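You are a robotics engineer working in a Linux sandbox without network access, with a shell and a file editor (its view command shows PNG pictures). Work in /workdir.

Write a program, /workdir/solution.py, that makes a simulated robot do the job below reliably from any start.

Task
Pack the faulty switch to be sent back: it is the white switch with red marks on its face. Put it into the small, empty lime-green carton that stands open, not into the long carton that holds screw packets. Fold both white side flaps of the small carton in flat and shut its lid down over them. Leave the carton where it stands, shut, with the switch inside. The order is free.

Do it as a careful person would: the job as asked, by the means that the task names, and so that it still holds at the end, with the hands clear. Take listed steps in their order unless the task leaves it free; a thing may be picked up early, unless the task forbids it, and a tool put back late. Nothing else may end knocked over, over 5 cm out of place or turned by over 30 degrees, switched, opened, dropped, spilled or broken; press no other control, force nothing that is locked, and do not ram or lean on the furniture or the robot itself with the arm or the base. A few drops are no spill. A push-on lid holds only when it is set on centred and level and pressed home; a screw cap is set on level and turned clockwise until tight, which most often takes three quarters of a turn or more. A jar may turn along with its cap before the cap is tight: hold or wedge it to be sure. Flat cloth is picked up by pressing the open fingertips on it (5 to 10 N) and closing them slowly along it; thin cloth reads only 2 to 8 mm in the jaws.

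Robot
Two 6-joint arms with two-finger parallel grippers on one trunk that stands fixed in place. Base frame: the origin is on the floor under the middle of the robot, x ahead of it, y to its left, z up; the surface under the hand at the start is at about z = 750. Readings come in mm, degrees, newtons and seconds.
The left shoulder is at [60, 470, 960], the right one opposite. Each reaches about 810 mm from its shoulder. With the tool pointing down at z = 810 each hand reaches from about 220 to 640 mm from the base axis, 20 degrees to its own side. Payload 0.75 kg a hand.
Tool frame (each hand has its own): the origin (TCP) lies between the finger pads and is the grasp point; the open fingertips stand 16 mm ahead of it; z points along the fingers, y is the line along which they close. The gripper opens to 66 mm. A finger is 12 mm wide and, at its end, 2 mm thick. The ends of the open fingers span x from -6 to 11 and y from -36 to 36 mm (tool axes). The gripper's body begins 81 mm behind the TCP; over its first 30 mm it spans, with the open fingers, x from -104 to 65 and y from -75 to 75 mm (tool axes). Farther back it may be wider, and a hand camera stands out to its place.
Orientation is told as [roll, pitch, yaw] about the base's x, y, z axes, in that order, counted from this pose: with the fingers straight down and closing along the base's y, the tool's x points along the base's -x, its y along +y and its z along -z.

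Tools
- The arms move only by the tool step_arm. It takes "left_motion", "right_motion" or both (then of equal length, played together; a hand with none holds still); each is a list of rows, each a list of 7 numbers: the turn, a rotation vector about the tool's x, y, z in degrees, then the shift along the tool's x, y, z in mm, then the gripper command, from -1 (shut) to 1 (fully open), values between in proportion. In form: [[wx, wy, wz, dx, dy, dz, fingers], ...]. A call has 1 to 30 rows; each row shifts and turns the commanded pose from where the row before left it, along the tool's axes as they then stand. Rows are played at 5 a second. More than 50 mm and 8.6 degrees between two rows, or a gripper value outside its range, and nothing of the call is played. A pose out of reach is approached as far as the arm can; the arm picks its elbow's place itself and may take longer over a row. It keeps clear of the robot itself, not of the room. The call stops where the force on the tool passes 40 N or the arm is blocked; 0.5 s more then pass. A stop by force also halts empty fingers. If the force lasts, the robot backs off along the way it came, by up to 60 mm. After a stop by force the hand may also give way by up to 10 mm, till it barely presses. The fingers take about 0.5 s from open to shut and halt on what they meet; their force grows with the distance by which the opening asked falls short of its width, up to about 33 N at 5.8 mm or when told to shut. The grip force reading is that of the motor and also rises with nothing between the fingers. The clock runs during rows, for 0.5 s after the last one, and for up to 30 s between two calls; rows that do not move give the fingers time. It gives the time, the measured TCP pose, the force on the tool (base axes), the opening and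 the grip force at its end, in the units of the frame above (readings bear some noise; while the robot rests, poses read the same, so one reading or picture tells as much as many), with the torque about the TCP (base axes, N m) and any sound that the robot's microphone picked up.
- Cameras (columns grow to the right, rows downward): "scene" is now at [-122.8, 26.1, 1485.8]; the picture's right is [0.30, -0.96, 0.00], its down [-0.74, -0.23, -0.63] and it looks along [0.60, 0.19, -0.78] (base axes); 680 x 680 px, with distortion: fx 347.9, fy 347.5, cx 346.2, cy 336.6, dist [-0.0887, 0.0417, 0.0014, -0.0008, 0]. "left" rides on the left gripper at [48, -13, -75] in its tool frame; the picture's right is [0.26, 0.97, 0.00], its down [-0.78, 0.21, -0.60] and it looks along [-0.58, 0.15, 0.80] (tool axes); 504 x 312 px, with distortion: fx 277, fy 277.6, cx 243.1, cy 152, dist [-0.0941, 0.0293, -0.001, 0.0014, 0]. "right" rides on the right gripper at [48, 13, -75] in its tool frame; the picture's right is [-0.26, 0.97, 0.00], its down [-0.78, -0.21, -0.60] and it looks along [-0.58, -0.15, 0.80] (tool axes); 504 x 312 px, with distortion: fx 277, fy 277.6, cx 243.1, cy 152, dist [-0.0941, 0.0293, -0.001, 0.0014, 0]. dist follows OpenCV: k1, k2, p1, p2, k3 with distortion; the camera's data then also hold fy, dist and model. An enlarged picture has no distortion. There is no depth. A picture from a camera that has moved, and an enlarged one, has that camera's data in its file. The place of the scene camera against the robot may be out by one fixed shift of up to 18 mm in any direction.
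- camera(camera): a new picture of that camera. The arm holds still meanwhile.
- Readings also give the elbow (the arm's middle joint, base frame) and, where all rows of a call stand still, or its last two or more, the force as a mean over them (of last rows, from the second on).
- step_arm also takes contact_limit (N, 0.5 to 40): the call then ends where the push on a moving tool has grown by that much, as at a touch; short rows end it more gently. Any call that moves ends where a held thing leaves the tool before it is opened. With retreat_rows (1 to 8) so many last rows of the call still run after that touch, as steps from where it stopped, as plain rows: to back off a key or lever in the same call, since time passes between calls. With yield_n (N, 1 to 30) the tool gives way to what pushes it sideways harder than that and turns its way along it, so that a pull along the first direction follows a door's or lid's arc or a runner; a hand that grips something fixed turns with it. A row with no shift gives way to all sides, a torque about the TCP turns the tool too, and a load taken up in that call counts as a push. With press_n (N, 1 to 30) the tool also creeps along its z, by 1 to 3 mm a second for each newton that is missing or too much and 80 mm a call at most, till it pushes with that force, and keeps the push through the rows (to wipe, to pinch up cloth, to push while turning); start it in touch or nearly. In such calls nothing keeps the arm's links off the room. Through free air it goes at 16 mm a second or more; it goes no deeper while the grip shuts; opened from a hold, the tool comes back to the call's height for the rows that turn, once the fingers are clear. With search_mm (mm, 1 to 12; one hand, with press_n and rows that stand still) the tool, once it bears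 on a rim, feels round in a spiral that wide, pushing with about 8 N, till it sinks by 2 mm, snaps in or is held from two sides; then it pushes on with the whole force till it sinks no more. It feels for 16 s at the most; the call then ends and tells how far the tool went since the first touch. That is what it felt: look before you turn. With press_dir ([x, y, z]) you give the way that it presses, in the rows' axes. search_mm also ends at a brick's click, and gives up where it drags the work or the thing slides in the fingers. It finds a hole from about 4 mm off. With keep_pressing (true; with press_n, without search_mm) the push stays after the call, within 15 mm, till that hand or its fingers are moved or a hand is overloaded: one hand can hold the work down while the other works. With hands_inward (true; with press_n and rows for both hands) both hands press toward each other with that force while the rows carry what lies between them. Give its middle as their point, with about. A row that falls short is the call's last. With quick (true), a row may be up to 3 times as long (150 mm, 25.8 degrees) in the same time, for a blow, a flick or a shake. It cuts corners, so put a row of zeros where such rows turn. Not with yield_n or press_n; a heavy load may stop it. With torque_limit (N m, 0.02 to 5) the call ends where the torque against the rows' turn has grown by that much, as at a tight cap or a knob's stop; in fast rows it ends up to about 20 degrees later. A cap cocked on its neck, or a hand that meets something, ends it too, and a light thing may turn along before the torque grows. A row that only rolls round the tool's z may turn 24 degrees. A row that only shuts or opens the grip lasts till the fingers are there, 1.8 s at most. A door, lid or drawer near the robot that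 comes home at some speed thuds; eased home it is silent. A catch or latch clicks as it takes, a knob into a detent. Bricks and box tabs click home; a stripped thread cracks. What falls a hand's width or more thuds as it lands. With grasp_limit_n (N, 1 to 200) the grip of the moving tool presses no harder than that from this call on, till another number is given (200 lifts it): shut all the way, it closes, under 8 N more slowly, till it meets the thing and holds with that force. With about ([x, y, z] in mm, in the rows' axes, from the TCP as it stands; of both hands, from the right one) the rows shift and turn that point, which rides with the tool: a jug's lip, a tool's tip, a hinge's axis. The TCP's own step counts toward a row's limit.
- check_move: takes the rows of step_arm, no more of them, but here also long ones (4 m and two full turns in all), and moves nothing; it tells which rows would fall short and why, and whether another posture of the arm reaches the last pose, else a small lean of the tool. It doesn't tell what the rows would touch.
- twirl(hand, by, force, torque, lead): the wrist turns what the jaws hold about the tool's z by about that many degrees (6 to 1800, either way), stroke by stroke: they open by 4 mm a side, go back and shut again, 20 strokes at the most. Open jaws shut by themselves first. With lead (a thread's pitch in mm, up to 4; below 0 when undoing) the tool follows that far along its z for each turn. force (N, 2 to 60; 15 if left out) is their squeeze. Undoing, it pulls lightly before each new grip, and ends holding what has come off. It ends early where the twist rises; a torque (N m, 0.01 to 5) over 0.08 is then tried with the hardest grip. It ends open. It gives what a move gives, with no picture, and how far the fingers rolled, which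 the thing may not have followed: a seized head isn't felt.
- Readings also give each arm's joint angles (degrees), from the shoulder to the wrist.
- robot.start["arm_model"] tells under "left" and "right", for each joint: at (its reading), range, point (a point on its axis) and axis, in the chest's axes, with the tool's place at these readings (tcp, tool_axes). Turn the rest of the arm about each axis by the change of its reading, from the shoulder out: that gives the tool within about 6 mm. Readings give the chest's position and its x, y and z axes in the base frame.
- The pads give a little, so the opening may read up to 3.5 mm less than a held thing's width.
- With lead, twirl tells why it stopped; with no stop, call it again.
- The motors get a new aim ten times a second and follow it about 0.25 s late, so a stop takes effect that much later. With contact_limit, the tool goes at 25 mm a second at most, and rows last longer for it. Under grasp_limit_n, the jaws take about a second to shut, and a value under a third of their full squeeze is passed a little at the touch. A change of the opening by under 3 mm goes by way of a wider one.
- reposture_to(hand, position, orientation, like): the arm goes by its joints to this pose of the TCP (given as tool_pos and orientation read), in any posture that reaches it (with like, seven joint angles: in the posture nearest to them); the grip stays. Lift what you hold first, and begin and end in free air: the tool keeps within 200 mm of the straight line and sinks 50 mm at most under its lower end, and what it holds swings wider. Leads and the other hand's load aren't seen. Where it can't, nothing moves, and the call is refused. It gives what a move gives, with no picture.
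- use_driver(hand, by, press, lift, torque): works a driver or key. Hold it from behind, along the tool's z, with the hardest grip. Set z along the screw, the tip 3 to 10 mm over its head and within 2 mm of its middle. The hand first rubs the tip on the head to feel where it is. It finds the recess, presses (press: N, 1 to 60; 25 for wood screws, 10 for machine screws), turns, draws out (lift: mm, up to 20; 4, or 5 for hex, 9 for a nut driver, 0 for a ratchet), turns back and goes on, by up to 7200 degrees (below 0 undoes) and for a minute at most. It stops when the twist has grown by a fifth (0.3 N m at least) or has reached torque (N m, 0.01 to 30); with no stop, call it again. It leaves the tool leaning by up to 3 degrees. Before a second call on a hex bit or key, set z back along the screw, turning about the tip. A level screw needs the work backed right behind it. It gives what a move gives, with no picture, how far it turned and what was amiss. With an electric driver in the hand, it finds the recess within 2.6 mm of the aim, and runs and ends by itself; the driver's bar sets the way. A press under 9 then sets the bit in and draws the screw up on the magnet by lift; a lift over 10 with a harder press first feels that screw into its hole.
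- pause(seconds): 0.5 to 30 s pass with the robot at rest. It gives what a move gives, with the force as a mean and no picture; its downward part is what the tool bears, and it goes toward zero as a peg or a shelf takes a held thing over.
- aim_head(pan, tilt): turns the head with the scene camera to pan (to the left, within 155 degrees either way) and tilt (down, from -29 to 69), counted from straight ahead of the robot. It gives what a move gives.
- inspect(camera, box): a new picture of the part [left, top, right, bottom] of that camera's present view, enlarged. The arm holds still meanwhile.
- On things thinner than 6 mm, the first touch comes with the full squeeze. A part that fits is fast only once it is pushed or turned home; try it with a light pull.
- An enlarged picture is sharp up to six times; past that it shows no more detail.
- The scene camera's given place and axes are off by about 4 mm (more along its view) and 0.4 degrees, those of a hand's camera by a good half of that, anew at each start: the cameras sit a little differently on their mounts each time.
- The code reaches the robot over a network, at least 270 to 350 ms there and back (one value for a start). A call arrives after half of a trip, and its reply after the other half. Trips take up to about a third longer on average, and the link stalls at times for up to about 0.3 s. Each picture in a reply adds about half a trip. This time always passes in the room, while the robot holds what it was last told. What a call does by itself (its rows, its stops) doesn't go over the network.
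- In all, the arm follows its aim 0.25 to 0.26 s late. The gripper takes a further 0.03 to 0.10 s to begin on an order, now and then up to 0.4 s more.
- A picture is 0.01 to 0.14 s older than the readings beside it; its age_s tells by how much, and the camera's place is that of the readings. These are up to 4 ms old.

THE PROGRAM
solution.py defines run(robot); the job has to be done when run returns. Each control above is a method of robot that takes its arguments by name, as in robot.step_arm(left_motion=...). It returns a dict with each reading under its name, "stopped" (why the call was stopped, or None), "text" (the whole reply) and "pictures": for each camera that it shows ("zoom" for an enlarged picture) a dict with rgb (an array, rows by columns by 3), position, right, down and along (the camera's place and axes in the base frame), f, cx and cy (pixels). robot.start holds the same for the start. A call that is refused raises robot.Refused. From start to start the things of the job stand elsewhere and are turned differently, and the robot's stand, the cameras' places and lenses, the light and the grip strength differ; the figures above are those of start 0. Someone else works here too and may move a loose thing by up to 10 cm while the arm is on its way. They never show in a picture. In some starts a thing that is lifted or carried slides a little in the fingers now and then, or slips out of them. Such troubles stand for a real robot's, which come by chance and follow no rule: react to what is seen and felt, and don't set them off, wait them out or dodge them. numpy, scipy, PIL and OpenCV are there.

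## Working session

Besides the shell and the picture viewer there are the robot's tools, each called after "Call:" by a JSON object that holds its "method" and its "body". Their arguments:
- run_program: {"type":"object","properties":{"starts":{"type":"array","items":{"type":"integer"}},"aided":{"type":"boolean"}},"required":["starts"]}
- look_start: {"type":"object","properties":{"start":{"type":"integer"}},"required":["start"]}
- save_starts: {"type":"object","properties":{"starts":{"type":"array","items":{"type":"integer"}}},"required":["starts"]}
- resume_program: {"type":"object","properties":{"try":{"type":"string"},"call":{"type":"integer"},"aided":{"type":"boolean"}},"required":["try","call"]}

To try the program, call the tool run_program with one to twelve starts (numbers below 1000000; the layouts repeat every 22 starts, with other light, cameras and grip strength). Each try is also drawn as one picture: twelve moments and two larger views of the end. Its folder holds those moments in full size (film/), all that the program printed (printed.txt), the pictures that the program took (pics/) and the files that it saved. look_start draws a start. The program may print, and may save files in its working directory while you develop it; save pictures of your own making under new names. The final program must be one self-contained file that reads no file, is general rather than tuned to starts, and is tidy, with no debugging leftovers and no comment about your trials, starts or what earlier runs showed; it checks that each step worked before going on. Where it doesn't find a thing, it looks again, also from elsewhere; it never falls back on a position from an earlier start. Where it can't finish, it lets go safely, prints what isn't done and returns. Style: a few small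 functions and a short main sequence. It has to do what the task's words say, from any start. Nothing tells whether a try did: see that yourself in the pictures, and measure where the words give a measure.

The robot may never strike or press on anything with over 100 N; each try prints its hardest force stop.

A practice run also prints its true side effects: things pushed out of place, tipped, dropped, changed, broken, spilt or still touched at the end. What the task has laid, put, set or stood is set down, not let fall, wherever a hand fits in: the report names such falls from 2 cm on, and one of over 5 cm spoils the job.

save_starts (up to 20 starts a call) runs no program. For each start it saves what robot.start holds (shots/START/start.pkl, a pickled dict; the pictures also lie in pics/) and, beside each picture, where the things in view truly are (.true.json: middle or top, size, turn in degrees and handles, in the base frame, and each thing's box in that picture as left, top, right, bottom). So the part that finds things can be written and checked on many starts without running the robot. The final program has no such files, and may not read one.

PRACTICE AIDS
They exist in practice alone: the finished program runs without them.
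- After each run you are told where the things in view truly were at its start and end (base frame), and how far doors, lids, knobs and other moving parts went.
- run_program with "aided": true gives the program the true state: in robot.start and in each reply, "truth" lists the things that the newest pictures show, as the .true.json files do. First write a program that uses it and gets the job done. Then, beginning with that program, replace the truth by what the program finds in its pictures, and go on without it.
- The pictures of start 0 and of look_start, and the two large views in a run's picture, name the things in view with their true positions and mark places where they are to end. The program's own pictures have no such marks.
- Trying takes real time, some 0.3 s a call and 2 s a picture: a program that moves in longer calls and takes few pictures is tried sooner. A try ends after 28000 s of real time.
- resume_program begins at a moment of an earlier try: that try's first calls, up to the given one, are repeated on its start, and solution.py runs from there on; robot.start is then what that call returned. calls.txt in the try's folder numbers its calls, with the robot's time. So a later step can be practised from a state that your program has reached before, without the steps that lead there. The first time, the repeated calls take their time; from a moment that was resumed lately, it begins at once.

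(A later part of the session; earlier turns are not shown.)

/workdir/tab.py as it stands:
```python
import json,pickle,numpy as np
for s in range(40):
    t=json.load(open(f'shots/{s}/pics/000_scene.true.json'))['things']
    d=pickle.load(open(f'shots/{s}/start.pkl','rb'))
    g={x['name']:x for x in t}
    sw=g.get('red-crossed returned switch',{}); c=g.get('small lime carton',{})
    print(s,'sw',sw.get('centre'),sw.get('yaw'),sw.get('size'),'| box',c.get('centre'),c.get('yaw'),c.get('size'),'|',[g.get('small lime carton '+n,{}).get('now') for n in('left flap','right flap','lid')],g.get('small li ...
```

```bash
cd /workdir && cat src/e_job.py src/z_debug.py; python3 tab.py
```

```text
# ---------------------------------------------------------------- the job

def spot_switch(arm, near, radius, sized=False):
    switch = find_marked_plate(arm.look(), near - radius, near + radius, sized)
    note("spot", switch)
    return switch


def survey(arm, point, roll=0):
    """Look down at a point of the table from high up with the hand camera."""
    arm.opening = FULL_OPENING
    yaw = arm.azimuth(point) + roll
    tip = np.r_[point[:2], SAFE_Z] - 70 * heading(yaw)
    tip -= max(arm.distance(tip) - 560, 0) * heading(arm.azimuth(tip))
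    arm.travel(np.r_[tip, 0, 0, yaw])
    return spot_switch(arm, point, 220)


def find_switch(head, arms, carton, near):
    """Look with the scene camera, then with the hand cameras where the carton hides the table."""
    switch = head.find_switch(near)
    hidden = [carton.origin + 190 * heading(angle) for angle in (-45, 0, -90, 45, 90)]
    for point in hidden + [carton.origin]:
        if switch:
            return switch
        arm = min(arms, key=lambda arm: arm.distance(point))
        for other in arms:
            if other is not arm:
                other.park()
        switch = survey(arm, point)
    if not switch:
        raise Trouble("the switch with the red marks was not found")
    return switch


def pick_up(arm, switch, carton):
    """Come down on the switch under the hand camera's guidance; gives the grasp if it holds."""
    switch = survey(arm, switch.foot)
    arm.opening, grasp = GRASP_OPENING, None
    for height in (75, 40, 40, 40, 40):
        previous = grasp
        grasp = plan_grasp(arm, switch, carton)[1] if switch else None
        if grasp is None:
            return None
        change = np.inf if previous is None else np.linalg.norm(grasp - previous)
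        if change < 4 and arm.pose()[2] < grasp[2] + 50:
            break
        if change < 25:
            arm.move(drawn_back(grasp, height), step=15, within=2)
        else:
            arm.travel(drawn_back(grasp, 75), within=3)
        switch = spot_switch(arm, switch.foot, 130, sized=True)
    else:
        return None
    arm.move(drawn_back(grasp, 12), step=10, within=2)
    arm.move(grasp, step=6, touching=True)
    arm.grip(0)
    if not 18 < arm.gap < 32:
        arm.grip(GRASP_OPENING)
        return None
    return grasp


def set_down(arm, pose):
    """Lower the held switch until it stands, let go and see where it is."""
    arm.travel(drawn_back(pose, 90), within=3)
    arm.move(drawn_back(pose, 15), step=12, within=2)
    arm.move(moved(pose, -3 * UP), step=6, touching=True)
    arm.grip(RELEASE_OPENING)
    arm.move(drawn_back(pose, 90), step=12)
    arm.grip(FULL_OPENING)
    return spot_switch(arm, pose[:3], 110)


def lies_in(carton, switch):
    x, y, _ = carton.local(switch.foot)
    return abs(x) < 95 and abs(y) < 58


def pack_switch(head, arms, carton):
    switch = None
    for _ in range(6):
        switch = switch or find_switch(head, arms, carton, carton.origin - [0, 250, 0])
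        if lies_in(carton, switch):
            return
        arm = choose_carrier(arms, switch, carton)
        for other in arms:
            if other is not arm:
                other.park()
        grasp = pick_up(arm, switch, carton)
        switch = None
        if grasp is not None:
            arm.rise()
            pose = plan_set_down(arm, grasp, spots_in(carton), carton)[1]
            if pose is None:
                pose = plan_set_down(arm, grasp, spots_between(arms, head.wide, carton), carton)[1]
            switch = set_down(arm, pose)
        arm.park()
    raise Trouble("the switch is not in the carton")


def fold(head, arms, carton, part):
    hinge = HINGES[part]
    arm = min(arms, key=lambda arm: arm.distance(carton.world(hinge.point(130, hinge.length))))
    if not arm.sight(carton):
        raise Trouble("no sight")
    path = fold_path(arm, carton, part)
    arm.opening = 0
    arm.travel(drawn_back(path[0], 50), within=3)
    arm.move(path[0], step=12)
    arm.move(*path[1:-2], step=8, rows=5)
    arm.move(*path[-2:], step=6, touching=True)
    for depth in (8,) if part != LID else (6, 12, 18):
        arm.move(moved(path[-1], -depth * UP), step=4, touching=True)
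    arm.park()
    return head.find_carton(carton.opened(part, 0))


def run(robot):
    arms = [Arm(robot, side) for side in ("right", "left")]
    for arm in arms:
        arm.park()
    head = Head(robot)
    carton = head.find_carton()
    for arm in arms:
        arm.sight(carton)
        arm.park()
    pack_switch(head, arms, carton)
    for part in range(3):
        carton = fold(head, arms, carton, part)


np.set_printoptions(precision=1, suppress=True, linewidth=250)
_LOG = open("log.txt", "w")
_N = [0]


def _truth(r):
    if "truth" not in r:
        return ""
    g = {x["name"]: x for x in r["truth"]}
    c, s = g.get("small lime carton", {}), g.get("red-crossed returned switch", {})
    return (f'T {c.get("centre")} {c.get("yaw")} {c.get("tilt")} '
            f'{[g.get("small lime carton " + n, {}).get("now") for n in ("left flap", "right flap", "lid")]}'
            f' sw {s.get("centre")} {s.get("yaw")} {s.get("tilt")}').replace(".0", "").replace(",", "")


def note(kind, *a):
    import inspect
    if kind in ("play", "grip"):
        arm, pose = a
        r = arm.reading
        names = [f.function for f in inspect.stack()[2:7] if f.function not in ("move", "run", "_run", "<module>", "main")]
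        out = [arm.side[0], r["time"], "<".join(names[:2]), arm.pose().round().astype(int), "err", (arm.pose() - pose)[:3] if pose is not None else "",
               "Fz", r[arm.side + "_ft_force"][2], "gap", arm.gap, r["stopped"] or "", r.get("heard", ""), _truth(r)]
    elif kind == "scene":
        out = [a[0].origin, round(bearing(a[0].axes[:, 0]), 1), np.array(a[0].angles), round(a[1], 2)]
    elif kind == "sight":
        view, seen, share, shift, turn = a
        im = np.ascontiguousarray(view.rgb.astype(np.uint8))
        im[view.hidden > 0, 2] = 90
        for q in view.project(seen.panels()):
            cv2.polylines(im, [np.round(q).astype(np.int32)], True, (255, 0, 0), 1)
        _N[0] += 1
        cv2.imwrite(f"sight{_N[0]:02d}.png", im[..., ::-1])
        out = [round(share, 2), "shift", shift, "turn", turn]
    else:
        out = a
    print(kind, *out, file=_LOG, flush=True)
0 sw [292.0, -86.0, 758.0] 73.0 [58.0, 27.0, 17.0] | box [394.0, 218.0, 784.0] 76.0 [200.0, 125.0, 65.0] | [130.2, 130.0, 130.4] [332.0, 233.0, 816.0] | cap [345.0, 399.0, 758.0] [17.2, 51.0] [-122.8   26.1 1485.8] [309.9, 445.1, 1081.6] [289.8, 9.3, 1033.6] [-0.1, -0.1, 960.2]
1 sw [438.0, -184.0, 758.0] -64.0 [58.0, 27.0, 17.0] | box [375.0, 59.0, 782.0] -76.0 [200.0, 125.0, 65.0] | [130.0, 130.0, 130.2] [436.0, 74.0, 816.0] | cap [345.0, 389.0, 758.0] [7.4, 51.3] [-119.9   11.2 1485.4] [305.4, 180.1, 1068.4] [334.4, -114.7, 1034.2] [0.1, 0.1, 959.9]
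2 sw [254.0, -483.0, 758.0] -30.0 [58.0, 27.0, 17.0] | box [360.0, -111.0, 782.0] -75.0 [200.0, 125.0, 65.0] | [130.0, 130.0, 130.2] [420.0, -95.0, 816.0] | cap [345.0, 111.0, 758.0] [-17.1, 51.6] [-123.3  -25.8 1485. ] [290.2, -1.3, 1033.9] [390.3, -315.6, 1077.2] [0.0, 0.0, 959.8]
3 sw [371.0, -246.0, 758.0] -106.0 [58.0, 27.0, 17.0] | box [363.0, 37.0, 782.0] 15.0 [200.0, 125.0, 65.0] | [130.0, 130.0, 130.2] [347.0, 97.0, 816.0] | cap [395.0, 301.0, 758.0] [5.0, 47.6] [-115.2    8.2 1491.2] [358.6, 215.4, 1035.4] [279.5, -78.5, 1080.1] [0.1, -0.2, 960.2]
4 sw [357.0, -210.0, 758.0] 174.0 [58.0, 27.0, 17.0] | box [389.0, -19.0, 782.0] -35.0 [200.0, 125.0, 65.0] | [130.0, 130.0, 130.2] [425.0, 32.0, 816.0] | cap [395.0, 238.0, 758.0] [-0.6, 55.4] [-1.2440e+02 -9.0000e-01  1.4793e+03] [341.7, 94.9, 1034.2] [360.8, -210.8, 1036.4] [-0.1, 0.1, 960.0]
5 sw [306.0, -291.0, 758.0] 66.0 [58.0, 27.0, 17.0] | box [320.0, -58.0, 782.0] 107.0 [200.0, 125.0, 65.0] | [130.0, 130.0, 130.2] [260.0, -77.0, 816.0] | cap [295.0, 209.0, 758.0] [-22.7, 52.3] [-127.2  -33.5 1483.8] [351.7, 43.7, 1033.2] [312.7, -278.2, 1104.3] [0.2, 0.0, 960.0]
6 sw [420.0, -26.0, 758.0] 83.0 [58.0, 27.0, 17.0] | box [284.0, 105.0, 782.0] -101.0 [200.0, 125.0, 65.0] | [130.0, 130.0, 130.2] [345.0, 93.0, 816.0] | cap [345.0, 411.0, 758.0] [16.8, 48.5] [-119.8   26.3 1489.8] [307.5, 284.1, 1138.5] [352.3, -34.3, 1032.9] [0.1, -0.1, 959.8]
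7 sw [401.0, -210.0, 758.0] -37.0 [58.0, 27.0, 17.0] | box [331.0, -34.0, 782.0] 32.0 [200.0, 125.0, 65.0] | [130.0, 130.0, 130.2] [298.0, 19.0, 816.0] | cap [345.0, 177.0, 758.0] [8.6, 54.2] [-123.9   12.6 1481. ] [273.7, 97.2, 1101.9] [290.6, -202.4, 1112.8] [0.1, -0.1, 960.1]
8 sw [399.0, -169.0, 758.0] -154.0 [58.0, 27.0, 17.0] | box [368.0, 114.0, 782.0] 115.0 [200.0, 125.0, 65.0] | [130.0, 130.0, 130.2] [312.0, 87.0, 816.0] | cap [345.0, 453.0, 758.0] [1.5, 64.1] [-136.8    1.9 1467.6] [356.7, 217.4, 1036.1] [287.3, -37.8, 1082.5] [0.1, -0.1, 960.1]
9 sw [383.0, 56.0, 758.0] 83.0 [58.0, 27.0, 17.0] | box [411.0, 244.0, 782.0] -165.0 [200.0, 125.0, 65.0] | [130.0, 130.3, 130.1] [427.0, 184.0, 816.0] | cap [395.0, 454.0, 758.0] [14.4, 48.0] [-118.3   22.8 1490.5] [328.1, 392.5, 1077.4] [396.2, -469.3, 1037.1] [0.0, -0.0, 960.0]
10 sw [436.0, -199.0, 758.0] -95.0 [58.0, 27.0, 17.0] | box [360.0, 81.0, 782.0] -3.0 [200.0, 125.0, 65.0] | [130.0, 130.0, 130.2] [363.0, 143.0, 816.0] | cap [375.0, 360.0, 758.0] [-3.7, 55.8] [-125.1   -5.3 1478.8] [308.7, 174.7, 1104.3] [283.5, -63.3, 1089.2] [0.0, -0.1, 960.0]
11 sw [359.0, -444.0, 758.0] -168.0 [58.0, 27.0, 17.0] | box [308.0, -158.0, 782.0] -88.0 [200.0, 125.0, 65.0] | [130.0, 130.0, 130.2] [370.0, -156.0, 816.0] | cap None [-26.3, 45.1] [-122.   -41.9 1495.3] [396.2, 470.4, 1088.0] [393.9, -428.0, 1092.1] [-0.0, 0.1, 960.0]
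12 sw [372.0, -448.0, 758.0] 172.0 [58.0, 27.0, 17.0] | box [370.0, -39.0, 782.0] 12.0 [200.0, 125.0, 65.0] | [130.0, 130.0, 130.2] [357.0, 22.0, 816.0] | cap [395.0, 191.0, 758.0] [-20.2, 55.0] [-128.9  -28.8 1479.8] [281.5, 71.4, 1074.1] [348.9, -230.9, 1076.8] [-0.1, -0.0, 960.0]
13 sw [455.0, -357.0, 758.0] 29.0 [58.0, 27.0, 17.0] | box [437.0, -191.0, 784.0] 67.0 [200.0, 125.0, 65.0] | [130.2, 130.0, 130.4] [378.0, -166.0, 816.0] | cap [395.0, 183.0, 758.0] [-10.3, 53.7] [-123.5  -15.1 1481.8] [290.2, 2.5, 1033.0] [310.5, -374.3, 1062.0] [0.1, 0.1, 959.9]
14 sw [447.0, -154.0, 758.0] -169.0 [58.0, 27.0, 17.0] | box [355.0, 253.0, 782.0] -39.0 [200.0, 125.0, 65.0] | [130.0, 130.0, 130.2] [394.0, 302.0, 816.0] | cap None [20.2, 42.2] [-115.3   33.8 1500.1] [334.5, 482.4, 1147.0] [395.9, -469.6, 1037.2] [0.2, 0.1, 960.0]
15 sw [387.0, -189.0, 758.0] -110.0 [58.0, 27.0, 17.0] | box [322.0, 18.0, 782.0] 64.0 [200.0, 125.0, 65.0] | [130.0, 130.0, 130.2] [266.0, 45.0, 816.0] | cap [345.0, 396.0, 758.0] [8.0, 58.5] [-129.4   10.9 1474.9] [263.0, 122.6, 1081.3] [320.3, -150.9, 1035.1] [-0.0, 0.1, 959.9]
16 sw [349.0, -99.0, 758.0] -120.0 [58.0, 27.0, 17.0] | box [300.0, 152.0, 782.0] -86.0 [200.0, 125.0, 65.0] | [130.0, 130.0, 130.2] [362.0, 156.0, 816.0] | cap [295.0, 407.0, 758.0] [1.0, 58.4] [-1.286e+02  1.400e+00  1.475e+03] [316.4, 274.7, 1163.6] [289.6, -4.4, 1033.4] [-0.0, -0.1, 959.9]
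17 sw [333.0, -470.0, 758.0] 74.0 [58.0, 27.0, 17.0] | box [308.0, -44.0, 782.0] -83.0 [200.0, 125.0, 65.0] | [130.0, 130.0, 130.2] [370.0, -37.0, 816.0] | cap [295.0, 170.0, 758.0] [-11.8, 46.8] [-115.9  -19.  1492.5] [288.5, 34.0, 1054.7] [319.7, -270.2, 1091.4] [0.1, 0.0, 960.1]
18 sw [273.0, -228.0, 758.0] 103.0 [58.0, 27.0, 17.0] | box [338.0, 123.0, 782.0] 133.0 [200.0, 125.0, 65.0] | [130.0, 130.0, 130.2] [292.0, 81.0, 816.0] | cap [298.0, 310.0, 758.0] [-0.1, 54.6] [-1.2330e+02 -1.0000e-01  1.4805e+03] [377.8, 249.2, 1070.6] [350.0, -54.5, 1034.1] [-0.0, -0.0, 960.3]
19 sw [481.0, -346.0, 758.0] -141.0 [58.0, 27.0, 17.0] | box [358.0, -120.0, 782.0] 33.0 [200.0, 125.0, 65.0] | [130.0, 130.0, 130.2] [324.0, -68.0, 816.0] | cap [395.0, 215.0, 758.0] [-5.9, 46.5] [-114.1   -9.5 1493.1] [289.5, 10.6, 1033.6] [298.6, -293.6, 1133.8] [0.2, 0.1, 960.0]
20 sw [377.0, -164.0, 758.0] 77.0 [58.0, 27.0, 17.0] | box [340.0, 50.0, 782.0] 112.0 [200.0, 125.0, 65.0] | [130.0, 130.0, 130.2] [282.0, 26.0, 816.0] | cap [395.0, 299.0, 758.0] [-8.4, 64.6] [-138.3  -10.1 1467. ] [297.6, 192.9, 1134.0] [327.6, -134.7, 1035.0] [0.0, 0.1, 960.0]
21 sw [297.0, -282.0, 758.0] -72.0 [58.0, 27.0, 17.0] | box [307.0, -93.0, 782.0] 70.0 [200.0, 125.0, 65.0] | [130.0, 130.0, 130.2] [248.0, -72.0, 816.0] | cap [260.0, 260.0, 758.0] [-5.5, 57.6] [-127.7   -7.5 1476.2] [290.1, 11.7, 1033.4] [357.7, -360.3, 1131.5] [0.0, -0.0, 960.0]
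22 sw [292.0, -86.0, 758.0] 73.0 [58.0, 27.0, 17.0] | box [394.0, 218.0, 784.0] 76.0 [200.0, 125.0, 65.0] | [130.2, 130.0, 130.4] [332.0, 233.0, 816.0] | cap [345.0, 399.0, 758.0] [19.9, 53.9] [-127.4   28.7 1481.5] [295.7, 332.6, 1062.8] [396.3, -470.6, 1037.4] [0.0, -0.0, 960.2]
23 sw [438.0, -184.0, 758.0] -64.0 [58.0, 27.0, 17.0] | box [375.0, 59.0, 782.0] -76.0 [200.0, 125.0, 65.0] | [130.0, 130.0, 130.2] [436.0, 74.0, 816.0] | cap [345.0, 389.0, 758.0] [12.5, 46.2] [-115.5   20.2 1493.5] [368.1, 199.3, 1035.5] [335.9, -111.8, 1034.2] [0.1, 0.1, 960.0]
24 sw [254.0, -483.0, 758.0] -30.0 [58.0, 27.0, 17.0] | box [360.0, -111.0, 782.0] -75.0 [200.0, 125.0, 65.0] | [130.0, 130.0, 130.2] [420.0, -95.0, 816.0] | cap [345.0, 111.0, 758.0] [-14.5, 52.5] [-123.5  -21.7 1483.5] [290.1, 0.5, 1033.5] [345.5, -312.8, 1128.5] [-0.1, 0.2, 960.1]
25 sw [371.0, -246.0, 758.0] -106.0 [58.0, 27.0, 17.0] | box [363.0, 37.0, 782.0] 15.0 [200.0, 125.0, 65.0] | [130.0, 130.0, 130.2] [347.0, 97.0, 816.0] | cap [395.0, 301.0, 758.0] [-0.6, 60.5] [-1.3140e+02 -8.0000e-01  1.4722e+03] [269.0, 108.0, 1088.4] [327.8, -135.7, 1035.3] [-0.1, -0.1, 960.1]
26 sw [357.0, -210.0, 758.0] 174.0 [58.0, 27.0, 17.0] | box [389.0, -19.0, 782.0] -35.0 [200.0, 125.0, 65.0] | [130.0, 130.0, 130.2] [425.0, 32.0, 816.0] | cap [395.0, 238.0, 758.0] [-14.5, 46.8] [-117.   -23.3 1492.5] [327.4, 136.4, 1035.6] [328.1, -132.5, 1035.8] [0.1, -0.0, 960.1]
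27 sw [306.0, -291.0, 758.0] 66.0 [58.0, 27.0, 17.0] | box [320.0, -58.0, 782.0] 107.0 [200.0, 125.0, 65.0] | [130.0, 130.0, 130.2] [260.0, -77.0, 816.0] | cap [295.0, 209.0, 758.0] [-16.4, 58.8] [-132.2  -22.  1474.6] [345.2, 79.4, 1034.2] [270.7, -228.9, 1154.5] [-0.1, -0.1, 959.8]
28 sw [420.0, -26.0, 758.0] 83.0 [58.0, 27.0, 17.0] | box [284.0, 105.0, 782.0] -101.0 [200.0, 125.0, 65.0] | [130.0, 130.0, 130.2] [345.0, 93.0, 816.0] | cap [345.0, 411.0, 758.0] [6.9, 60.9] [-132.6    9.1 1471.7] [374.4, 312.9, 1088.3] [289.3, -12.9, 1033.2] [-0.0, 0.1, 960.0]
29 sw [401.0, -210.0, 758.0] -37.0 [58.0, 27.0, 17.0] | box [331.0, -34.0, 782.0] 32.0 [200.0, 125.0, 65.0] | [130.0, 130.0, 130.2] [298.0, 19.0, 816.0] | cap [345.0, 177.0, 758.0] [0.8, 60.9] [-1.3200e+02  1.1000e+00  1.4717e+03] [339.2, 101.4, 1034.3] [321.8, -147.5, 1035.5] [-0.2, 0.0, 960.0]
30 sw [399.0, -169.0, 758.0] -154.0 [58.0, 27.0, 17.0] | box [368.0, 114.0, 782.0] 115.0 [200.0, 125.0, 65.0] | [130.0, 130.0, 130.2] [312.0, 87.0, 816.0] | cap [345.0, 453.0, 758.0] [6.9, 48.3] [-116.3   11.  1490.1] [340.5, 243.2, 1070.1] [345.2, -78.5, 1034.7] [0.0, 0.1, 960.3]
31 sw [383.0, 56.0, 758.0] 83.0 [58.0, 27.0, 17.0] | box [411.0, 244.0, 782.0] -165.0 [200.0, 125.0, 65.0] | [130.0, 130.3, 130.1] [427.0, 184.0, 816.0] | cap None [5.2, 57.7] [-127.9    7.2 1476. ] [322.6, 413.1, 1117.2] [396.4, -469.4, 1037.1] [-0.0, 0.1, 960.0]
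32 sw [436.0, -199.0, 758.0] -95.0 [58.0, 27.0, 17.0] | box [360.0, 81.0, 782.0] -3.0 [200.0, 125.0, 65.0] | [130.0, 130.0, 130.2] [363.0, 143.0, 816.0] | cap [375.0, 360.0, 758.0] [2.2, 47.5] [-114.8    3.5 1491.4] [333.3, 252.9, 1076.1] [339.2, -100.3, 1034.2] [-0.1, 0.1, 960.0]
33 sw [359.0, -444.0, 758.0] -168.0 [58.0, 27.0, 17.0] | box [308.0, -158.0, 782.0] -88.0 [200.0, 125.0, 65.0] | [130.0, 130.0, 130.2] [370.0, -156.0, 816.0] | cap None [-10.2, 43.8] [-112.3  -16.9 1497.5] [396.2, 470.2, 1099.4] [319.3, -352.3, 1103.5] [0.0, 0.1, 959.9]
34 sw [372.0, -448.0, 758.0] 172.0 [58.0, 27.0, 17.0] | box [370.0, -39.0, 782.0] 12.0 [200.0, 125.0, 65.0] | [130.0, 130.0, 130.2] [357.0, 22.0, 816.0] | cap [395.0, 191.0, 758.0] [-11.9, 50.9] [-120.6  -18.2 1486. ] [344.5, 84.9, 1034.3] [450.9, -326.8, 1035.7] [0.0, 0.2, 960.1]
35 sw [455.0, -357.0, 758.0] 29.0 [58.0, 27.0, 17.0] | box [437.0, -191.0, 784.0] 67.0 [200.0, 125.0, 65.0] | [130.2, 130.0, 130.4] [378.0, -166.0, 816.0] | cap [395.0, 183.0, 758.0] [-16.5, 43.1] [-114.2  -27.5 1498.5] [290.1, 0.7, 1033.1] [338.2, -447.7, 1119.2] [0.1, -0.1, 960.1]
36 sw [447.0, -154.0, 758.0] -169.0 [58.0, 27.0, 17.0] | box [355.0, 253.0, 782.0] -39.0 [200.0, 125.0, 65.0] | [130.0, 130.0, 130.2] [394.0, 302.0, 816.0] | cap [345.0, 431.0, 758.0] [13.1, 45.2] [-114.7   21.4 1495.1] [317.3, 482.4, 1065.8] [396.0, -469.6, 1036.8] [0.1, -0.1, 959.9]
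37 sw [387.0, -189.0, 758.0] -110.0 [58.0, 27.0, 17.0] | box [322.0, 18.0, 782.0] 64.0 [200.0, 125.0, 65.0] | [130.0, 130.0, 130.2] [266.0, 45.0, 816.0] | cap [345.0, 396.0, 758.0] [-1.5, 65.3] [-138.8   -1.7 1466.1] [325.3, 139.1, 1035.0] [319.4, -153.1, 1034.9] [-0.1, 0.1, 959.8]
38 sw [349.0, -99.0, 758.0] -120.0 [58.0, 27.0, 17.0] | box [300.0, 152.0, 782.0] -86.0 [200.0, 125.0, 65.0] | [130.0, 130.0, 130.2] [362.0, 156.0, 816.0] | cap [295.0, 407.0, 758.0] [1.2, 53.7] [-122.2    1.8 1481.8] [376.6, 449.7, 1074.2] [289.7, 1.7, 1033.2] [-0.0, 0.1, 959.9]
39 sw [333.0, -470.0, 758.0] 74.0 [58.0, 27.0, 17.0] | box [308.0, -44.0, 782.0] -83.0 [200.0, 125.0, 65.0] | [130.0, 130.0, 130.2] [370.0, -37.0, 816.0] | cap [295.0, 170.0, 758.0] [-19.8, 55.6] [-129.6  -28.  1479. ] [352.7, 32.2, 1033.0] [347.7, -233.1, 1071.4] [0.1, -0.1, 960.2]
```

```bash
cd /workdir && ls runs/008_start7 runs/008_start7/pics; grep -n "spot\|sight\|scene" runs/008_start7/log.txt
```

```text
runs/008_start7:
calls.txt
film
film.png
log.txt
pics
printed.txt
sight01.png
sight02.png
sight03.png
sight04.png
sight05.png
solution.py

runs/008_start7/pics:
000_left.json
000_left.png
000_right.json
000_right.png
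000_scene.json
000_scene.png
005_scene.json
005_scene.png
006_scene.json
006_scene.png
007_zoom.json
007_zoom.png
010_right.json
010_right.png
014_left.json
014_left.png
016_zoom.json
016_zoom.png
020_right.json
020_right.png
023_right.json
023_right.png
026_right.json
026_right.png
041_right.json
041_right.png
046_zoom.json
046_zoom.png
048_right.json
048_right.png
066_zoom.json
066_zoom.png
069_left.json
069_left.png
088_zoom.json
088_zoom.png
090_left.json
090_left.png
111_zoom.json
111_zoom.png
3:scene [331.5 -27.3 768.2] 31.1 [131.  132.7 131. ] 0.94
4:play r 14.6 travel<sight [ 253 -155 1010    1    0   58] err [0.  0.5 0.4] Fz -6.6 gap 66.0   T [331 -34 782] 32 0 [130 130 130.2] sw [401 -210 758] -37 0
5:sight 0.95 shift [ 1.5 19.5 -0.6] turn [ 2.3 -1.7  1.1]
7:play l 22.4 travel<sight [ 258  104 1012    1    0  -61] err [-1.4  0.2  1.6] Fz -6.7 gap 66.0   T [331 -34 782] 32 0 [130 130 130.2] sw [401 -210 758] -37 0
8:sight 0.95 shift [-2.6  9.4  1. ] turn [-1.1  0.1  1.8]
13:spot Switch(foot=array([ 398.9, -197.3,  750. ]), yaw=np.float64(-37.45370254655225))
15:spot Switch(foot=array([ 400.8, -197.3,  752.8]), yaw=np.float64(-37.28067531069707))
18:spot Switch(foot=array([ 400.7, -197.4,  753.2]), yaw=np.float64(-37.25254632354928))
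29:spot None
32:play r 78.5 travel<sight [ 252 -155 1010    0    1   58] err [-1.1 -0.2  0.3] Fz -4.3 gap 65.8   T [331 -34 782] 32 0 [130 130 130.2] sw [327 -36 760] -62 0
33:sight 0.94 shift [-7.7 22.2 -8.8] turn [ 0.2 -2.1 -1.4]
47:scene [331.8 -27.5 749.1] 31.0 [  0.  131.6 131.1] 0.88
48:play l 109.6 travel<sight [ 257  103 1013    1    0  -61] err [-2.8 -1.   2.5] Fz -7.7 gap 66.0   T [331 -35 782] 32 0 [-0 130.1 130.6] sw [327 -36 760] -62 0
49:sight 0.94 shift [-1.3  9.   1.4] turn [ 0.3  0.1 -0.3]
64:scene [333.1 -30.  750.3] 31.0 [  0.    0.  130.9] 0.8
65:play l 144.3 travel<sight [ 263  103 1013    1    0  -61] err [1.5 0.9 2.9] Fz -7.6 gap 66.0   T [332 -37 782] 32 0 [-0 -0 130.8] sw [328 -39 760] -62 0
66:sight 0.93 shift [0.8 8.5 1.9] turn [-0.   0.6 -0.1]
83:scene [334.3 -33.6 749.8] 30.8 [0.  0.  2.5] 0.86
```

Call:
{"method": "run_program", "body": {"starts": [1,14,6], "aided": true}}

```text
start 1: the program crashed; ended at 189 s after 93 calls; force stops 0; side effects: none; picture: runs/009_start1/film.png
truly, at the start (base frame, mm): red-crossed returned switch middle [438.0, -184.0, 758.0], turned -64.0 degrees; small lime carton middle [375.0, 59.0, 782.0], turned -76.0 degrees; small lime carton left flap middle [353.0, 177.0, 838.0], turned to 130.0 degrees (shut 0.0, open 175.0); small lime carton right flap middle [410.0, -56.0, 838.0], turned to 130.0 degrees (shut 0.0, open 175.0); small lime carton lid middle [478.0, 84.0, 870.0], turned to 130.2 degrees (shut 0.0, open 170.0); piano switch rocker middle [438.0, -184.0, 769.0], turned to 0.0 degrees (shut 0.0, open 10.0); clear wrapper middle [534.0, -125.0, 754.0], its own corners [[563.0, -182.0, 752.0], [580.0, -83.0, 752.0], [510.0, -67.0, 755.0], [485.0, -163.0, 752.0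]], 98% lying open; green card scrap middle [510.0, -16.0, 753.0], its own corners [[481.0, 0.0, 753.0], [516.0, -48.0, 753.0], [539.0, -32.0, 752.0], [504.0, 16.0, 754.0]], 100% lying open; blue bottle cap middle [345.0, 389.0, 758.0], turned -90.0 degrees; clear wrapper middle [554.0, 167.0, 755.0], its own corners [[495.0, 186.0, 753.0], [565.0, 104.0, 753.0], [614.0, 150.0, 755.0], [546.0, 228.0, 757.0]], 98% lying open; clear wrapper middle [549.0, 264.0, 756.0], its own corners [[491.0, 238.0, 756.0], [597.0, 223.0, 753.0], [607.0, 289.0, 760.0], [502.0, 307.0, 753.0]], 100% lying open; piano switch rocker middle [667.0, -146.0, 771.0], turned to 0.0 degrees (shut 0.0, open 10.0); wrapped screw packet middle [616.0, -276.0, 757.0], its own corners [[634.0, -291.0, 757.0], [625.0, -254.0, 756.0], [597.0, -261.0, 757.0], [607.0, -298.0, 757.0]], 100% lying open; wrapped screw packet middle [649.0, -195.0, 757.0], its own corners [[643.0, -172.0, 756.0], [628.0, -208.0, 756.0], [655.0, -219.0, 757.0], [668.0, -183.0, 757.0]], 100% lying open; clear switch sleeve middle [660.0, -164.0, 761.0], its own corners [[660.0, -102.0, 762.0], [620.0, -215.0, 759.0], [658.0, -229.0, 759.0], [700.0, -116.0, 762.0]], 84% lying open; wrapped piano switch middle [667.0, -146.0, 761.0], turned -110.0 degrees
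truly, at the end (base frame, mm): red-crossed returned switch middle [379.0, 58.0, 760.0], turned 21.0 degrees; small lime carton middle [372.0, 57.0, 782.0], turned -76.0 degrees; small lime carton left flap middle [362.0, 123.0, 813.0], turned to 0.1 degrees (shut 0.0, open 175.0); small lime carton right flap middle [395.0, -6.0, 813.0], turned to 0.1 degrees (shut 0.0, open 175.0); small lime carton lid middle [365.0, 55.0, 815.0], turned to -0.0 degrees (shut 0.0, open 170.0); blue bottle cap middle [345.0, 389.0, 758.0], turned -90.0 degrees; blanking plate middle [454.0, -526.0, 768.0], turned 180.0 degrees; blanking plate middle [518.0, -515.0, 782.0], turned -97.0 degrees; spare phone middle [314.0, -568.0, 755.0], turned -82.0 degrees; blanking plate middle [503.0, -523.0, 766.0], turned 37.0 degrees; blanking plate middle [506.0, -550.0, 765.0], turned -180.0 degrees; green bottle cap middle [491.0, -588.0, 762.0], turned -90.0 degrees; blanking plate middle [542.0, -511.0, 764.0], turned -96.0 degrees; earbud case lid middle [399.0, -668.0, 774.0], turned to -0.0 degrees (shut 0.0, open 100.0); fennel sachet middle [505.0, -589.0, 754.0], its own corners [[464.0, -554.0, 754.0], [464.0, -624.0, 754.0], [545.0, -624.0, 754.0], [545.0, -554.0, 754.0]], 100% lying open; blanking plate middle [576.0, -539.0, 774.0], turned 152.0 degrees
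truly, parts that move: small lime carton left flap turns from 0 (shut) to 175 (open) degrees: 130 at the start, -0 to 130 on the way, 0.1 at the end; small lime carton right flap turns from 0 (shut) to 175 (open) degrees: 130 at the start, -0 to 130.1 on the way, 0.1 at the end; small lime carton lid turns from 0 (shut) to 170 (open) degrees: 130.2 at the start, -0 to 130.6 on the way, -0 at the end; piano switch rocker turns from 0 (shut) to 10 (open) degrees: 0 at the start, 0 to 0 on the way, 0 at the end; piano switch rocker turns from 0 (shut) to 10 (open) degrees: 0 at the start, 0 to 0 on the way, 0 at the end; earbud case lid turns from 0 (shut) to 100 (open) degrees: -0 at the start, -0 to -0 on the way, -0 at the end; piano switch rocker turns from 0 (shut) to 10 (open) degrees: 0 at the start, 0 to 0 on the way, 0 at the end; piano switch rocker turns from 0 (shut) to 10 (open) degrees: 0 at the start, 0 to 0 on the way, 0 at the end
Traceback (most recent call last):
  File "solution.py", line 842, in run
    carton = fold(head, arms, carton, part)
  File "solution.py", line 828, in fold
    return head.find_carton(carton.opened(part, 0))
           ~~~~~~~~~~~~~~~~^^^^^^^^^^^^^^^^^^^^^^^^
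  File "solution.py", line 363, in find_carton
    raise Trouble("the small carton was not found")
<run_path>.Trouble: the small carton was not found

start 14: the program crashed; ended at 158 s after 87 calls; force stops 1, the hardest at 53 N; side effects: empty carton left flap is still touched; picture: runs/009_start14/film.png
truly, at the start (base frame, mm): red-crossed returned switch middle [447.0, -154.0, 758.0], turned -169.0 degrees; small lime carton middle [355.0, 253.0, 782.0], turned -39.0 degrees; small lime carton left flap middle [266.0, 334.0, 838.0], turned to 130.0 degrees (shut 0.0, open 175.0); small lime carton right flap middle [452.0, 183.0, 838.0], turned to 130.0 degrees (shut 0.0, open 175.0); small lime carton lid middle [422.0, 336.0, 870.0], turned to 130.2 degrees (shut 0.0, open 170.0); blanking plate middle [454.0, -526.0, 768.0], turned 180.0 degrees; blanking plate middle [518.0, -515.0, 782.0], turned -97.0 degrees; blanking plate middle [503.0, -523.0, 766.0], turned 37.0 degrees; blanking plate middle [506.0, -550.0, 765.0], turned -180.0 degrees; spare phone middle [314.0, -568.0, 755.0], turned -82.0 degrees; blanking plate middle [542.0, -511.0, 764.0], turned -96.0 degrees; green bottle cap middle [491.0, -588.0, 762.0], turned -90.0 degrees; fennel sachet middle [505.0, -589.0, 754.0], its own corners [[464.0, -554.0, 754.0], [464.0, -624.0, 754.0], [545.0, -624.0, 754.0], [545.0, -554.0, 754.0]], 100% lying open; blanking plate middle [576.0, -539.0, 774.0], turned 152.0 degrees; earbud case lid middle [399.0, -668.0, 774.0], turned to -0.0 degrees (shut 0.0, open 100.0); socket insert middle [571.0, -528.0, 760.0], turned 7.0 degrees
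truly, at the end (base frame, mm): red-crossed returned switch middle [354.0, 248.0, 760.0], turned -136.0 degrees; small lime carton middle [357.0, 251.0, 782.0], turned -40.0 degrees; small lime carton left flap middle [311.0, 299.0, 813.0], turned to -0.0 degrees (shut 0.0, open 175.0); small lime carton right flap middle [453.0, 179.0, 838.0], turned to 130.2 degrees (shut 0.0, open 175.0); small lime carton lid middle [426.0, 333.0, 869.0], turned to 130.8 degrees (shut 0.0, open 170.0); piano switch rocker middle [354.0, 248.0, 771.0], turned to 0.0 degrees (shut 0.0, open 10.0); blue bottle cap middle [345.0, 431.0, 758.0], turned -90.0 degrees; clear wrapper middle [554.0, 167.0, 755.0], its own corners [[495.0, 186.0, 753.0], [565.0, 104.0, 753.0], [614.0, 150.0, 755.0], [546.0, 228.0, 757.0]], 98% lying open; blanking plate middle [454.0, -526.0, 768.0], turned 180.0 degrees; small brown card middle [635.0, 351.0, 753.0], its own corners [[488.0, 246.0, 753.0], [788.0, 255.0, 752.0], [781.0, 455.0, 752.0], [482.0, 446.0, 752.0]], 100% lying open; spare phone middle [314.0, -568.0, 755.0], turned -82.0 degrees; blanking plate middle [518.0, -515.0, 782.0], turned -97.0 degrees; blanking plate middle [503.0, -523.0, 766.0], turned 37.0 degrees; clear wrapper middle [660.0, 258.0, 756.0], its own corners [[646.0, 198.0, 755.0], [718.0, 253.0, 756.0], [672.0, 316.0, 767.0], [603.0, 268.0, 754.0]], 98% lying open; blanking plate middle [506.0, -550.0, 765.0], turned -180.0 degrees; earbud case lid middle [399.0, -668.0, 774.0], turned to -0.0 degrees (shut 0.0, open 100.0)
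truly, parts that move: small lime carton left flap turns from 0 (shut) to 175 (open) degrees: 130 at the start, -0 to 130 on the way, -0 at the end; small lime carton right flap turns from 0 (shut) to 175 (open) degrees: 130 at the start, 130 to 130.2 on the way, 130.2 at the end; small lime carton lid turns from 0 (shut) to 170 (open) degrees: 130.2 at the start, 130.2 to 130.8 on the way, 130.8 at the end; earbud case lid turns from 0 (shut) to 100 (open) degrees: -0 at the start, -0 to -0 on the way, -0 at the end; piano switch rocker turns from 0 (shut) to 10 (open) degrees: 0 at the start, 0 to 0 on the way, 0 at the end; red tester power switch turns from -7 (shut) to 7 (open) degrees: -7 at the start, -7 to -7 on the way, -7 at the end; piano switch rocker turns from 0 (shut) to 10 (open) degrees: 0 at the start, 0 to 0 on the way, 0 at the end; piano switch rocker turns from 0 (shut) to 10 (open) degrees: 0 at the start, 0 to 0 on the way, 0 at the end
Traceback (most recent call last):
  File "solution.py", line 842, in run
    carton = fold(head, arms, carton, part)
  File "solution.py", line 826, in fold
    arm.move(moved(path[-1], -depth * UP), step=4, touching=True)
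    ~~~~~~~~^^^^^^^^^^^^^^^^^^^^^^^^^^^^^^^^^^^^^^^^^^^^^^^^^^^^^
  File "solution.py", line 517, in move
    self.play(part, touching)
    ~~~~~~~~~^^^^^^^^^^^^^^^^
  File "solution.py", line 487, in play
    raise Trouble(f"the {self.side} arm was stopped: {self.reading['stopped']}")
<run_path>.Trouble: the left arm was stopped: stopped in row 4 (left hand): the force on the tool passed its limit at 53 N (the readings are from after the stop); the commanded pose is now the measured one

start 6: the program crashed; ended at 504 s after 206 calls; force stops 0; side effects: none; picture: runs/009_start6/film.png
truly, at the start (base frame, mm): red-crossed returned switch middle [420.0, -26.0, 758.0], turned 83.0 degrees; small lime carton middle [284.0, 105.0, 782.0], turned -101.0 degrees; small lime carton left flap middle [313.0, 222.0, 838.0], turned to 130.0 degrees (shut 0.0, open 175.0); small lime carton right flap middle [268.0, -14.0, 838.0], turned to 130.0 degrees (shut 0.0, open 175.0); small lime carton lid middle [389.0, 85.0, 870.0], turned to 130.2 degrees (shut 0.0, open 170.0); piano switch rocker middle [420.0, -26.0, 769.0], turned to 0.0 degrees (shut 0.0, open 10.0); green card scrap middle [510.0, -16.0, 753.0], its own corners [[481.0, 0.0, 753.0], [516.0, -48.0, 753.0], [539.0, -32.0, 752.0], [504.0, 16.0, 754.0]], 100% lying open; clear wrapper middle [534.0, -125.0, 754.0], its own corners [[563.0, -182.0, 752.0], [580.0, -83.0, 752.0], [510.0, -67.0, 755.0], [485.0, -163.0, 752.0]], 98% lying open; clear wrapper middle [598.0, 61.0, 755.0], its own corners [[552.0, 36.0, 752.0], [626.0, 18.0, 764.0], [645.0, 82.0, 752.0], [567.0, 105.0, 754.0]], 95% lying open; clear wrapper middle [554.0, 167.0, 755.0], its own corners [[495.0, 186.0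, 753.0], [565.0, 104.0, 753.0], [614.0, 150.0, 755.0], [546.0, 228.0, 757.0]], 98% lying open; piano switch rocker middle [659.0, -16.0, 771.0], turned to 0.0 degrees (shut 0.0, open 10.0); blue bottle cap middle [345.0, 411.0, 758.0], turned -90.0 degrees; wrapped piano switch middle [659.0, -16.0, 761.0], turned -35.0 degrees; clear switch sleeve middle [675.0, -27.0, 761.0], its own corners [[614.0, -11.0, 762.0], [712.0, -79.0, 757.0], [736.0, -45.0, 757.0], [639.0, 24.0, 762.0]], 85% lying open; piano switch rocker middle [667.0, -146.0, 771.0], turned to 0.0 degrees (shut 0.0, open 10.0); wrapped piano switch middle [667.0, -146.0, 761.0], turned -110.0 degrees
truly, at the end (base frame, mm): red-crossed returned switch middle [420.0, -26.0, 758.0], turned 83.0 degrees; small lime carton middle [284.0, 105.0, 782.0], turned -101.0 degrees; small lime carton left flap middle [313.0, 222.0, 838.0], turned to 130.0 degrees (shut 0.0, open 175.0); small lime carton right flap middle [268.0, -14.0, 838.0], turned to 130.0 degrees (shut 0.0, open 175.0); small lime carton lid middle [389.0, 85.0, 870.0], turned to 130.2 degrees (shut 0.0, open 170.0); blanking plate middle [454.0, -526.0, 768.0], turned 180.0 degrees; blue bottle cap middle [345.0, 411.0, 758.0], turned -90.0 degrees; spare phone middle [314.0, -568.0, 755.0], turned -82.0 degrees; blanking plate middle [518.0, -515.0, 782.0], turned -97.0 degrees; blanking plate middle [503.0, -523.0, 766.0], turned 37.0 degrees; blanking plate middle [506.0, -550.0, 765.0], turned -180.0 degrees; earbud case lid middle [399.0, -668.0, 774.0], turned to -0.0 degrees (shut 0.0, open 100.0); green bottle cap middle [491.0, -588.0, 762.0], turned -90.0 degrees; earbud case middle [399.0, -666.0, 760.0], turned -42.0 degrees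; blanking plate middle [542.0, -511.0, 764.0], turned -96.0 degrees; fennel sachet middle [505.0, -589.0, 754.0], its own corners [[464.0, -554.0, 754.0], [464.0, -624.0, 754.0], [545.0, -624.0, 754.0], [545.0, -554.0, 754.0]], 100% lying open
truly, parts that move: small lime carton left flap turns from 0 (shut) to 175 (open) degrees: 130 at the start, 130 to 130 on the way, 130 at the end; small lime carton right flap turns from 0 (shut) to 175 (open) degrees: 130 at the start, 130 to 130 on the way, 130 at the end; small lime carton lid turns from 0 (shut) to 170 (open) degrees: 130.2 at the start, 130.2 to 130.2 on the way, 130.2 at the end; piano switch rocker turns from 0 (shut) to 10 (open) degrees: 0 at the start, 0 to 0 on the way, 0 at the end; piano switch rocker turns from 0 (shut) to 10 (open) degrees: 0 at the start, 0 to 0 on the way, 0 at the end; piano switch rocker turns from 0 (shut) to 10 (open) degrees: 0 at the start, 0 to 0 on the way, 0 at the end; earbud case lid turns from 0 (shut) to 100 (open) degrees: -0 at the start, -0 to -0 on the way, -0 at the end; piano switch rocker turns from 0 (shut) to 10 (open) degrees: 0 at the start, 0 to 0 on the way, 0 at the end
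Traceback (most recent call last):
  File "solution.py", line 840, in run
    pack_switch(head, arms, carton)
    ~~~~~~~~~~~^^^^^^^^^^^^^^^^^^^^
  File "solution.py", line 811, in pack_switch
    raise Trouble("the switch is not in the carton")
<run_path>.Trouble: the switch is not in the carton
```

```bash
cd /workdir && grep -n "spot\|sight \|scene\|carrier" runs/009_start1/log.txt | grep -v play; tail -12 runs/009_start1/log.txt | cut -c1-220; echo; grep -n "spot\|sight \|scene\|carrier" runs/009_start14/log.txt | grep -v play; tail -14 runs/009_start14/log.txt | cut -c1-220
```

```text
3:scene [358.6  57.3 757.8] -76.4 [130.1 130.6 129.6] 0.98
5:sight 0.99 shift [-17.3  -8.7   0.7] turn [-1.   1.8 -0.9]
8:sight 0.83 shift [-17.3  -3.6  -5.2] turn [-1.6  1.1 -3.8]
10:carrier right 4.103830397121237 21.548868078442077
13:spot Switch(foot=array([ 423.4, -188.8,  750. ]), yaw=np.float64(-64.47643689039509))
15:spot Switch(foot=array([ 421.5, -187.8,  749.2]), yaw=np.float64(-63.923473469281134))
17:spot Switch(foot=array([ 421.2, -187.2,  750.6]), yaw=np.float64(-63.99077559894257))
31:spot Switch(foot=array([365.7,  60.2, 750. ]), yaw=np.float64(-159.52482450702612))
35:sight 0.82 shift [-17.5  -3.6  -4.6] turn [ 0.3  0.1 -0. ]
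48:scene [357.7  57.1 750.7] -76.3 [  0.  130.4 131.1] 0.86
50:sight 0.99 shift [-18.3  -8.9  -3.3] turn [ 0.3 -0.3 -0.1]
64:scene [357.3  56.8 750.9] -76.4 [  0.   0. 130.] 0.95
66:sight 0.91 shift [-15.3  -9.9   0.8] turn [ 1.8  0.6 -0.1]
86:scene [357.3  56.8 750. ] -76.4 [0. 0. 0.] 0.0
87:scene [514.9 527.4 750. ] -60.0 [0. 0. 0.] 0.0
88:scene [514.9 527.4 750. ] -60.0 [0. 0. 0.] 0.0
play l 165.4 fold<_run_code [360  58 905  -5  -1  14] err [-0.4  0.6  1.3] Fz 0.8 gap 0.0   T [370 58 782] -75 0 [-0 -0 54.2] sw [378 59 760] 21 0
play l 167.3 fold<_run_code [338  52 885  -3  -1  13] err [0.  0.3 2.3] Fz -0.4 gap 0.0   T [370 58 782] -75 0 [-0 -0 38] sw [378 59 760] 21 0
play l 169.1 fold<_run_code [321  49 855  -2  -1  14] err [-1.   0.7  0.3] Fz 5.5 gap 0.0   T [370 58 782] -75 0 [-0 -0 20.2] sw [378 59 760] 21 0
play l 171.6 fold<_run_code [314  47 818   0   0  14] err [-0.7  0.5  1.7] Fz 6.8 gap 0.0   T [370 58 782] -75 0 [-0 -0 0.9] sw [378 59 760] 21 0
play l 172.8 fold<_run_code [315  47 817   0   0  14] err [-0.5  0.3  6. ] Fz 9.5 gap 0.0   T [371 57 782] -75 0 [-0 -0 -0] sw [378 58 760] 21 0
play l 174.5 fold<_run_code [316  46 816   0   0  14] err [ 0.4 -0.9 11.6] Fz 21.7 gap 0.0   T [371 56 782] -75 0 [-0 -0 -0] sw [379 57 760] 21 0
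play l 176.4 fold<_run_code [317  44 816   1  -1  13] err [ 1.5 -2.5 17.4] Fz 25.3 gap 0.0   T [372 55 782] -75 0 [-0 -0 -0] sw [380 56 760] 21 0
play l 179.1 rise<travel [316  48 970   1  -2  13] err [ 1.2  0.5 -0.4] Fz -9.1 gap 0.0   T [372 57 782] -76 0 [0.1 0.1 -0] sw [379 58 760] 21 0
play l 183.2 travel<park [ 348  471 1067    1   -1    0] err [-2.6  0.5  6.7] Fz -10.0 gap 0.0   T [372 57 782] -76 0 [0.1 0.1 -0] sw [379 58 760] 21 0
scene [357.3  56.8 750. ] -76.4 [0. 0. 0.] 0.0
scene [514.9 527.4 750. ] -60.0 [0. 0. 0.] 0.0
scene [514.9 527.4 750. ] -60.0 [0. 0. 0.] 0.0

3:scene [361.2 255.8 749.3] -39.6 [130.  130.1 130.4] 0.98
5:sight 0.96 shift [-3.1 13.5  5.7] turn [ 1.4 -0.7  1.1]
8:sight 0.92 shift [8.  1.5 5.7] turn [-1.5  0.9  2.9]
10:carrier right 1.1123270707872541 inf
13:spot Switch(foot=array([ 445.7, -146.9,  750. ]), yaw=np.float64(-169.80125069495068))
18:spot Switch(foot=array([ 445.9, -147. ,  752.1]), yaw=np.float64(10.49432772631926))
23:spot Switch(foot=array([ 446.3, -146.9,  752. ]), yaw=np.float64(10.463748695296477))
38:spot Switch(foot=array([314.3, -17.9, 750. ]), yaw=np.float64(-118.63661595864485))
41:carrier right 0.028141183472040438 inf
42:carrier left 2.245507860048588 12.144637665431823
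45:spot Switch(foot=array([318.4, -21.9, 750. ]), yaw=np.float64(-117.55164334933708))
50:spot Switch(foot=array([319.4, -19.3, 756.2]), yaw=np.float64(-117.55738327541046))
55:spot Switch(foot=array([319.6, -19.9, 755.5]), yaw=np.float64(-118.08305697191895))
70:spot Switch(foot=array([357.8, 254.4, 750. ]), yaw=np.float64(-135.4488865660861))
74:sight 0.92 shift [8.  0.8 5.5] turn [-0.2  0.1  0.1]
play l 135.6 travel<park [ 348  469 1065    1   -1   -1] err [-1.8 -1.   5.1] Fz -8.1 gap 66.0   T [355 253 782] -39 0 [130 130.1 130.2] sw [353 251 760] -135 0
play l 137.8 travel<sight [ 237  343 1013    1   -1  -35] err [-1.9 -0.1  2.5] Fz 5.4 gap 66.0   T [355 253 782] -39 0 [130 130.1 130.2] sw [353 251 760] -135 0
sight 0.92 shift [8.  0.8 5.5] turn [-0.2  0.1  0.1]
play l 141.0 travel<fold [227 376 881  16 -13 -40] err [2.1 1.7 2.5] Fz 8.2 gap 0.0   T [355 253 782] -39 0 [130 130.1 130.2] sw [353 251 760] -135 0
play l 142.2 travel<fold [227 375 879  16 -13 -39] err [ 1.8 -0.2  0.4] Fz 8.2 gap 0.0   T [355 253 782] -39 0 [130 130.1 130.2] sw [353 251 760] -135 0
play l 144.2 fold<_run_code [239 363 830  15 -12 -40] err [0.2 0.  1.6] Fz 9.8 gap 0.0   T [355 253 782] -39 0 [130 130.1 130.2] sw [353 251 760] -135 0
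play l 146.1 fold<_run_code [262 345 845  16 -13 -39] err [ 1.5 -0.5  2. ] Fz -13.0 gap 0.0   T [355 253 782] -39 0 [118 130.1 130.3] sw [353 251 760] -135 0
play l 147.9 fold<_run_code [276 333 857  15 -13 -40] err [-0.8  1.  -0.8] Fz -1.9 gap 0.0   T [355 253 782] -39 0 [101.6 130.1 130.3] sw [353 251 760] -135 0
play l 149.8 fold<_run_code [293 319 862  13 -11 -40] err [-0.8  0.9 -1. ] Fz -1.5 gap 0.0   T [355 253 782] -39 0 [79 130.1 130.3] sw [353 251 760] -135 0
play l 151.6 fold<_run_code [312 303 856   9  -7 -40] err [ 0.6 -0.5  1.3] Fz 0.1 gap 0.0   T [355 253 782] -39 0 [48.7 130.1 130.3] sw [353 251 760] -135 0
play l 153.5 fold<_run_code [323 293 835   4  -4 -39] err [-0.1 -1.1 -0.3] Fz 0.6 gap 0.0   T [355 253 782] -39 0 [19.1 130.1 130.4] sw [353 251 760] -135 0
play l 154.5 fold<_run_code [326 293 831   3  -3 -40] err [ 0.8  0.8 -0.6] Fz 0.4 gap 0.0   T [355 253 782] -39 0 [13.5 130.1 130.4] sw [353 251 760] -135 0
play l 156.2 fold<_run_code [330 289 819   0   0 -40] err [ 1.9 -0.7  6.8] Fz 20.1 gap 0.0  thud T [357 252 782] -39 0 [-0 130.1 130.4] sw [355 249 760] -135 0
play l 157.9 fold<_run_code [331 289 819   1  -1 -39] err [ 3.4 -0.7 15.2] Fz -0.9 gap 0.3 stopped in row 4 (left hand): the force on the tool passed its limit at 53 N (the readings are from after the stop); the commande
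```

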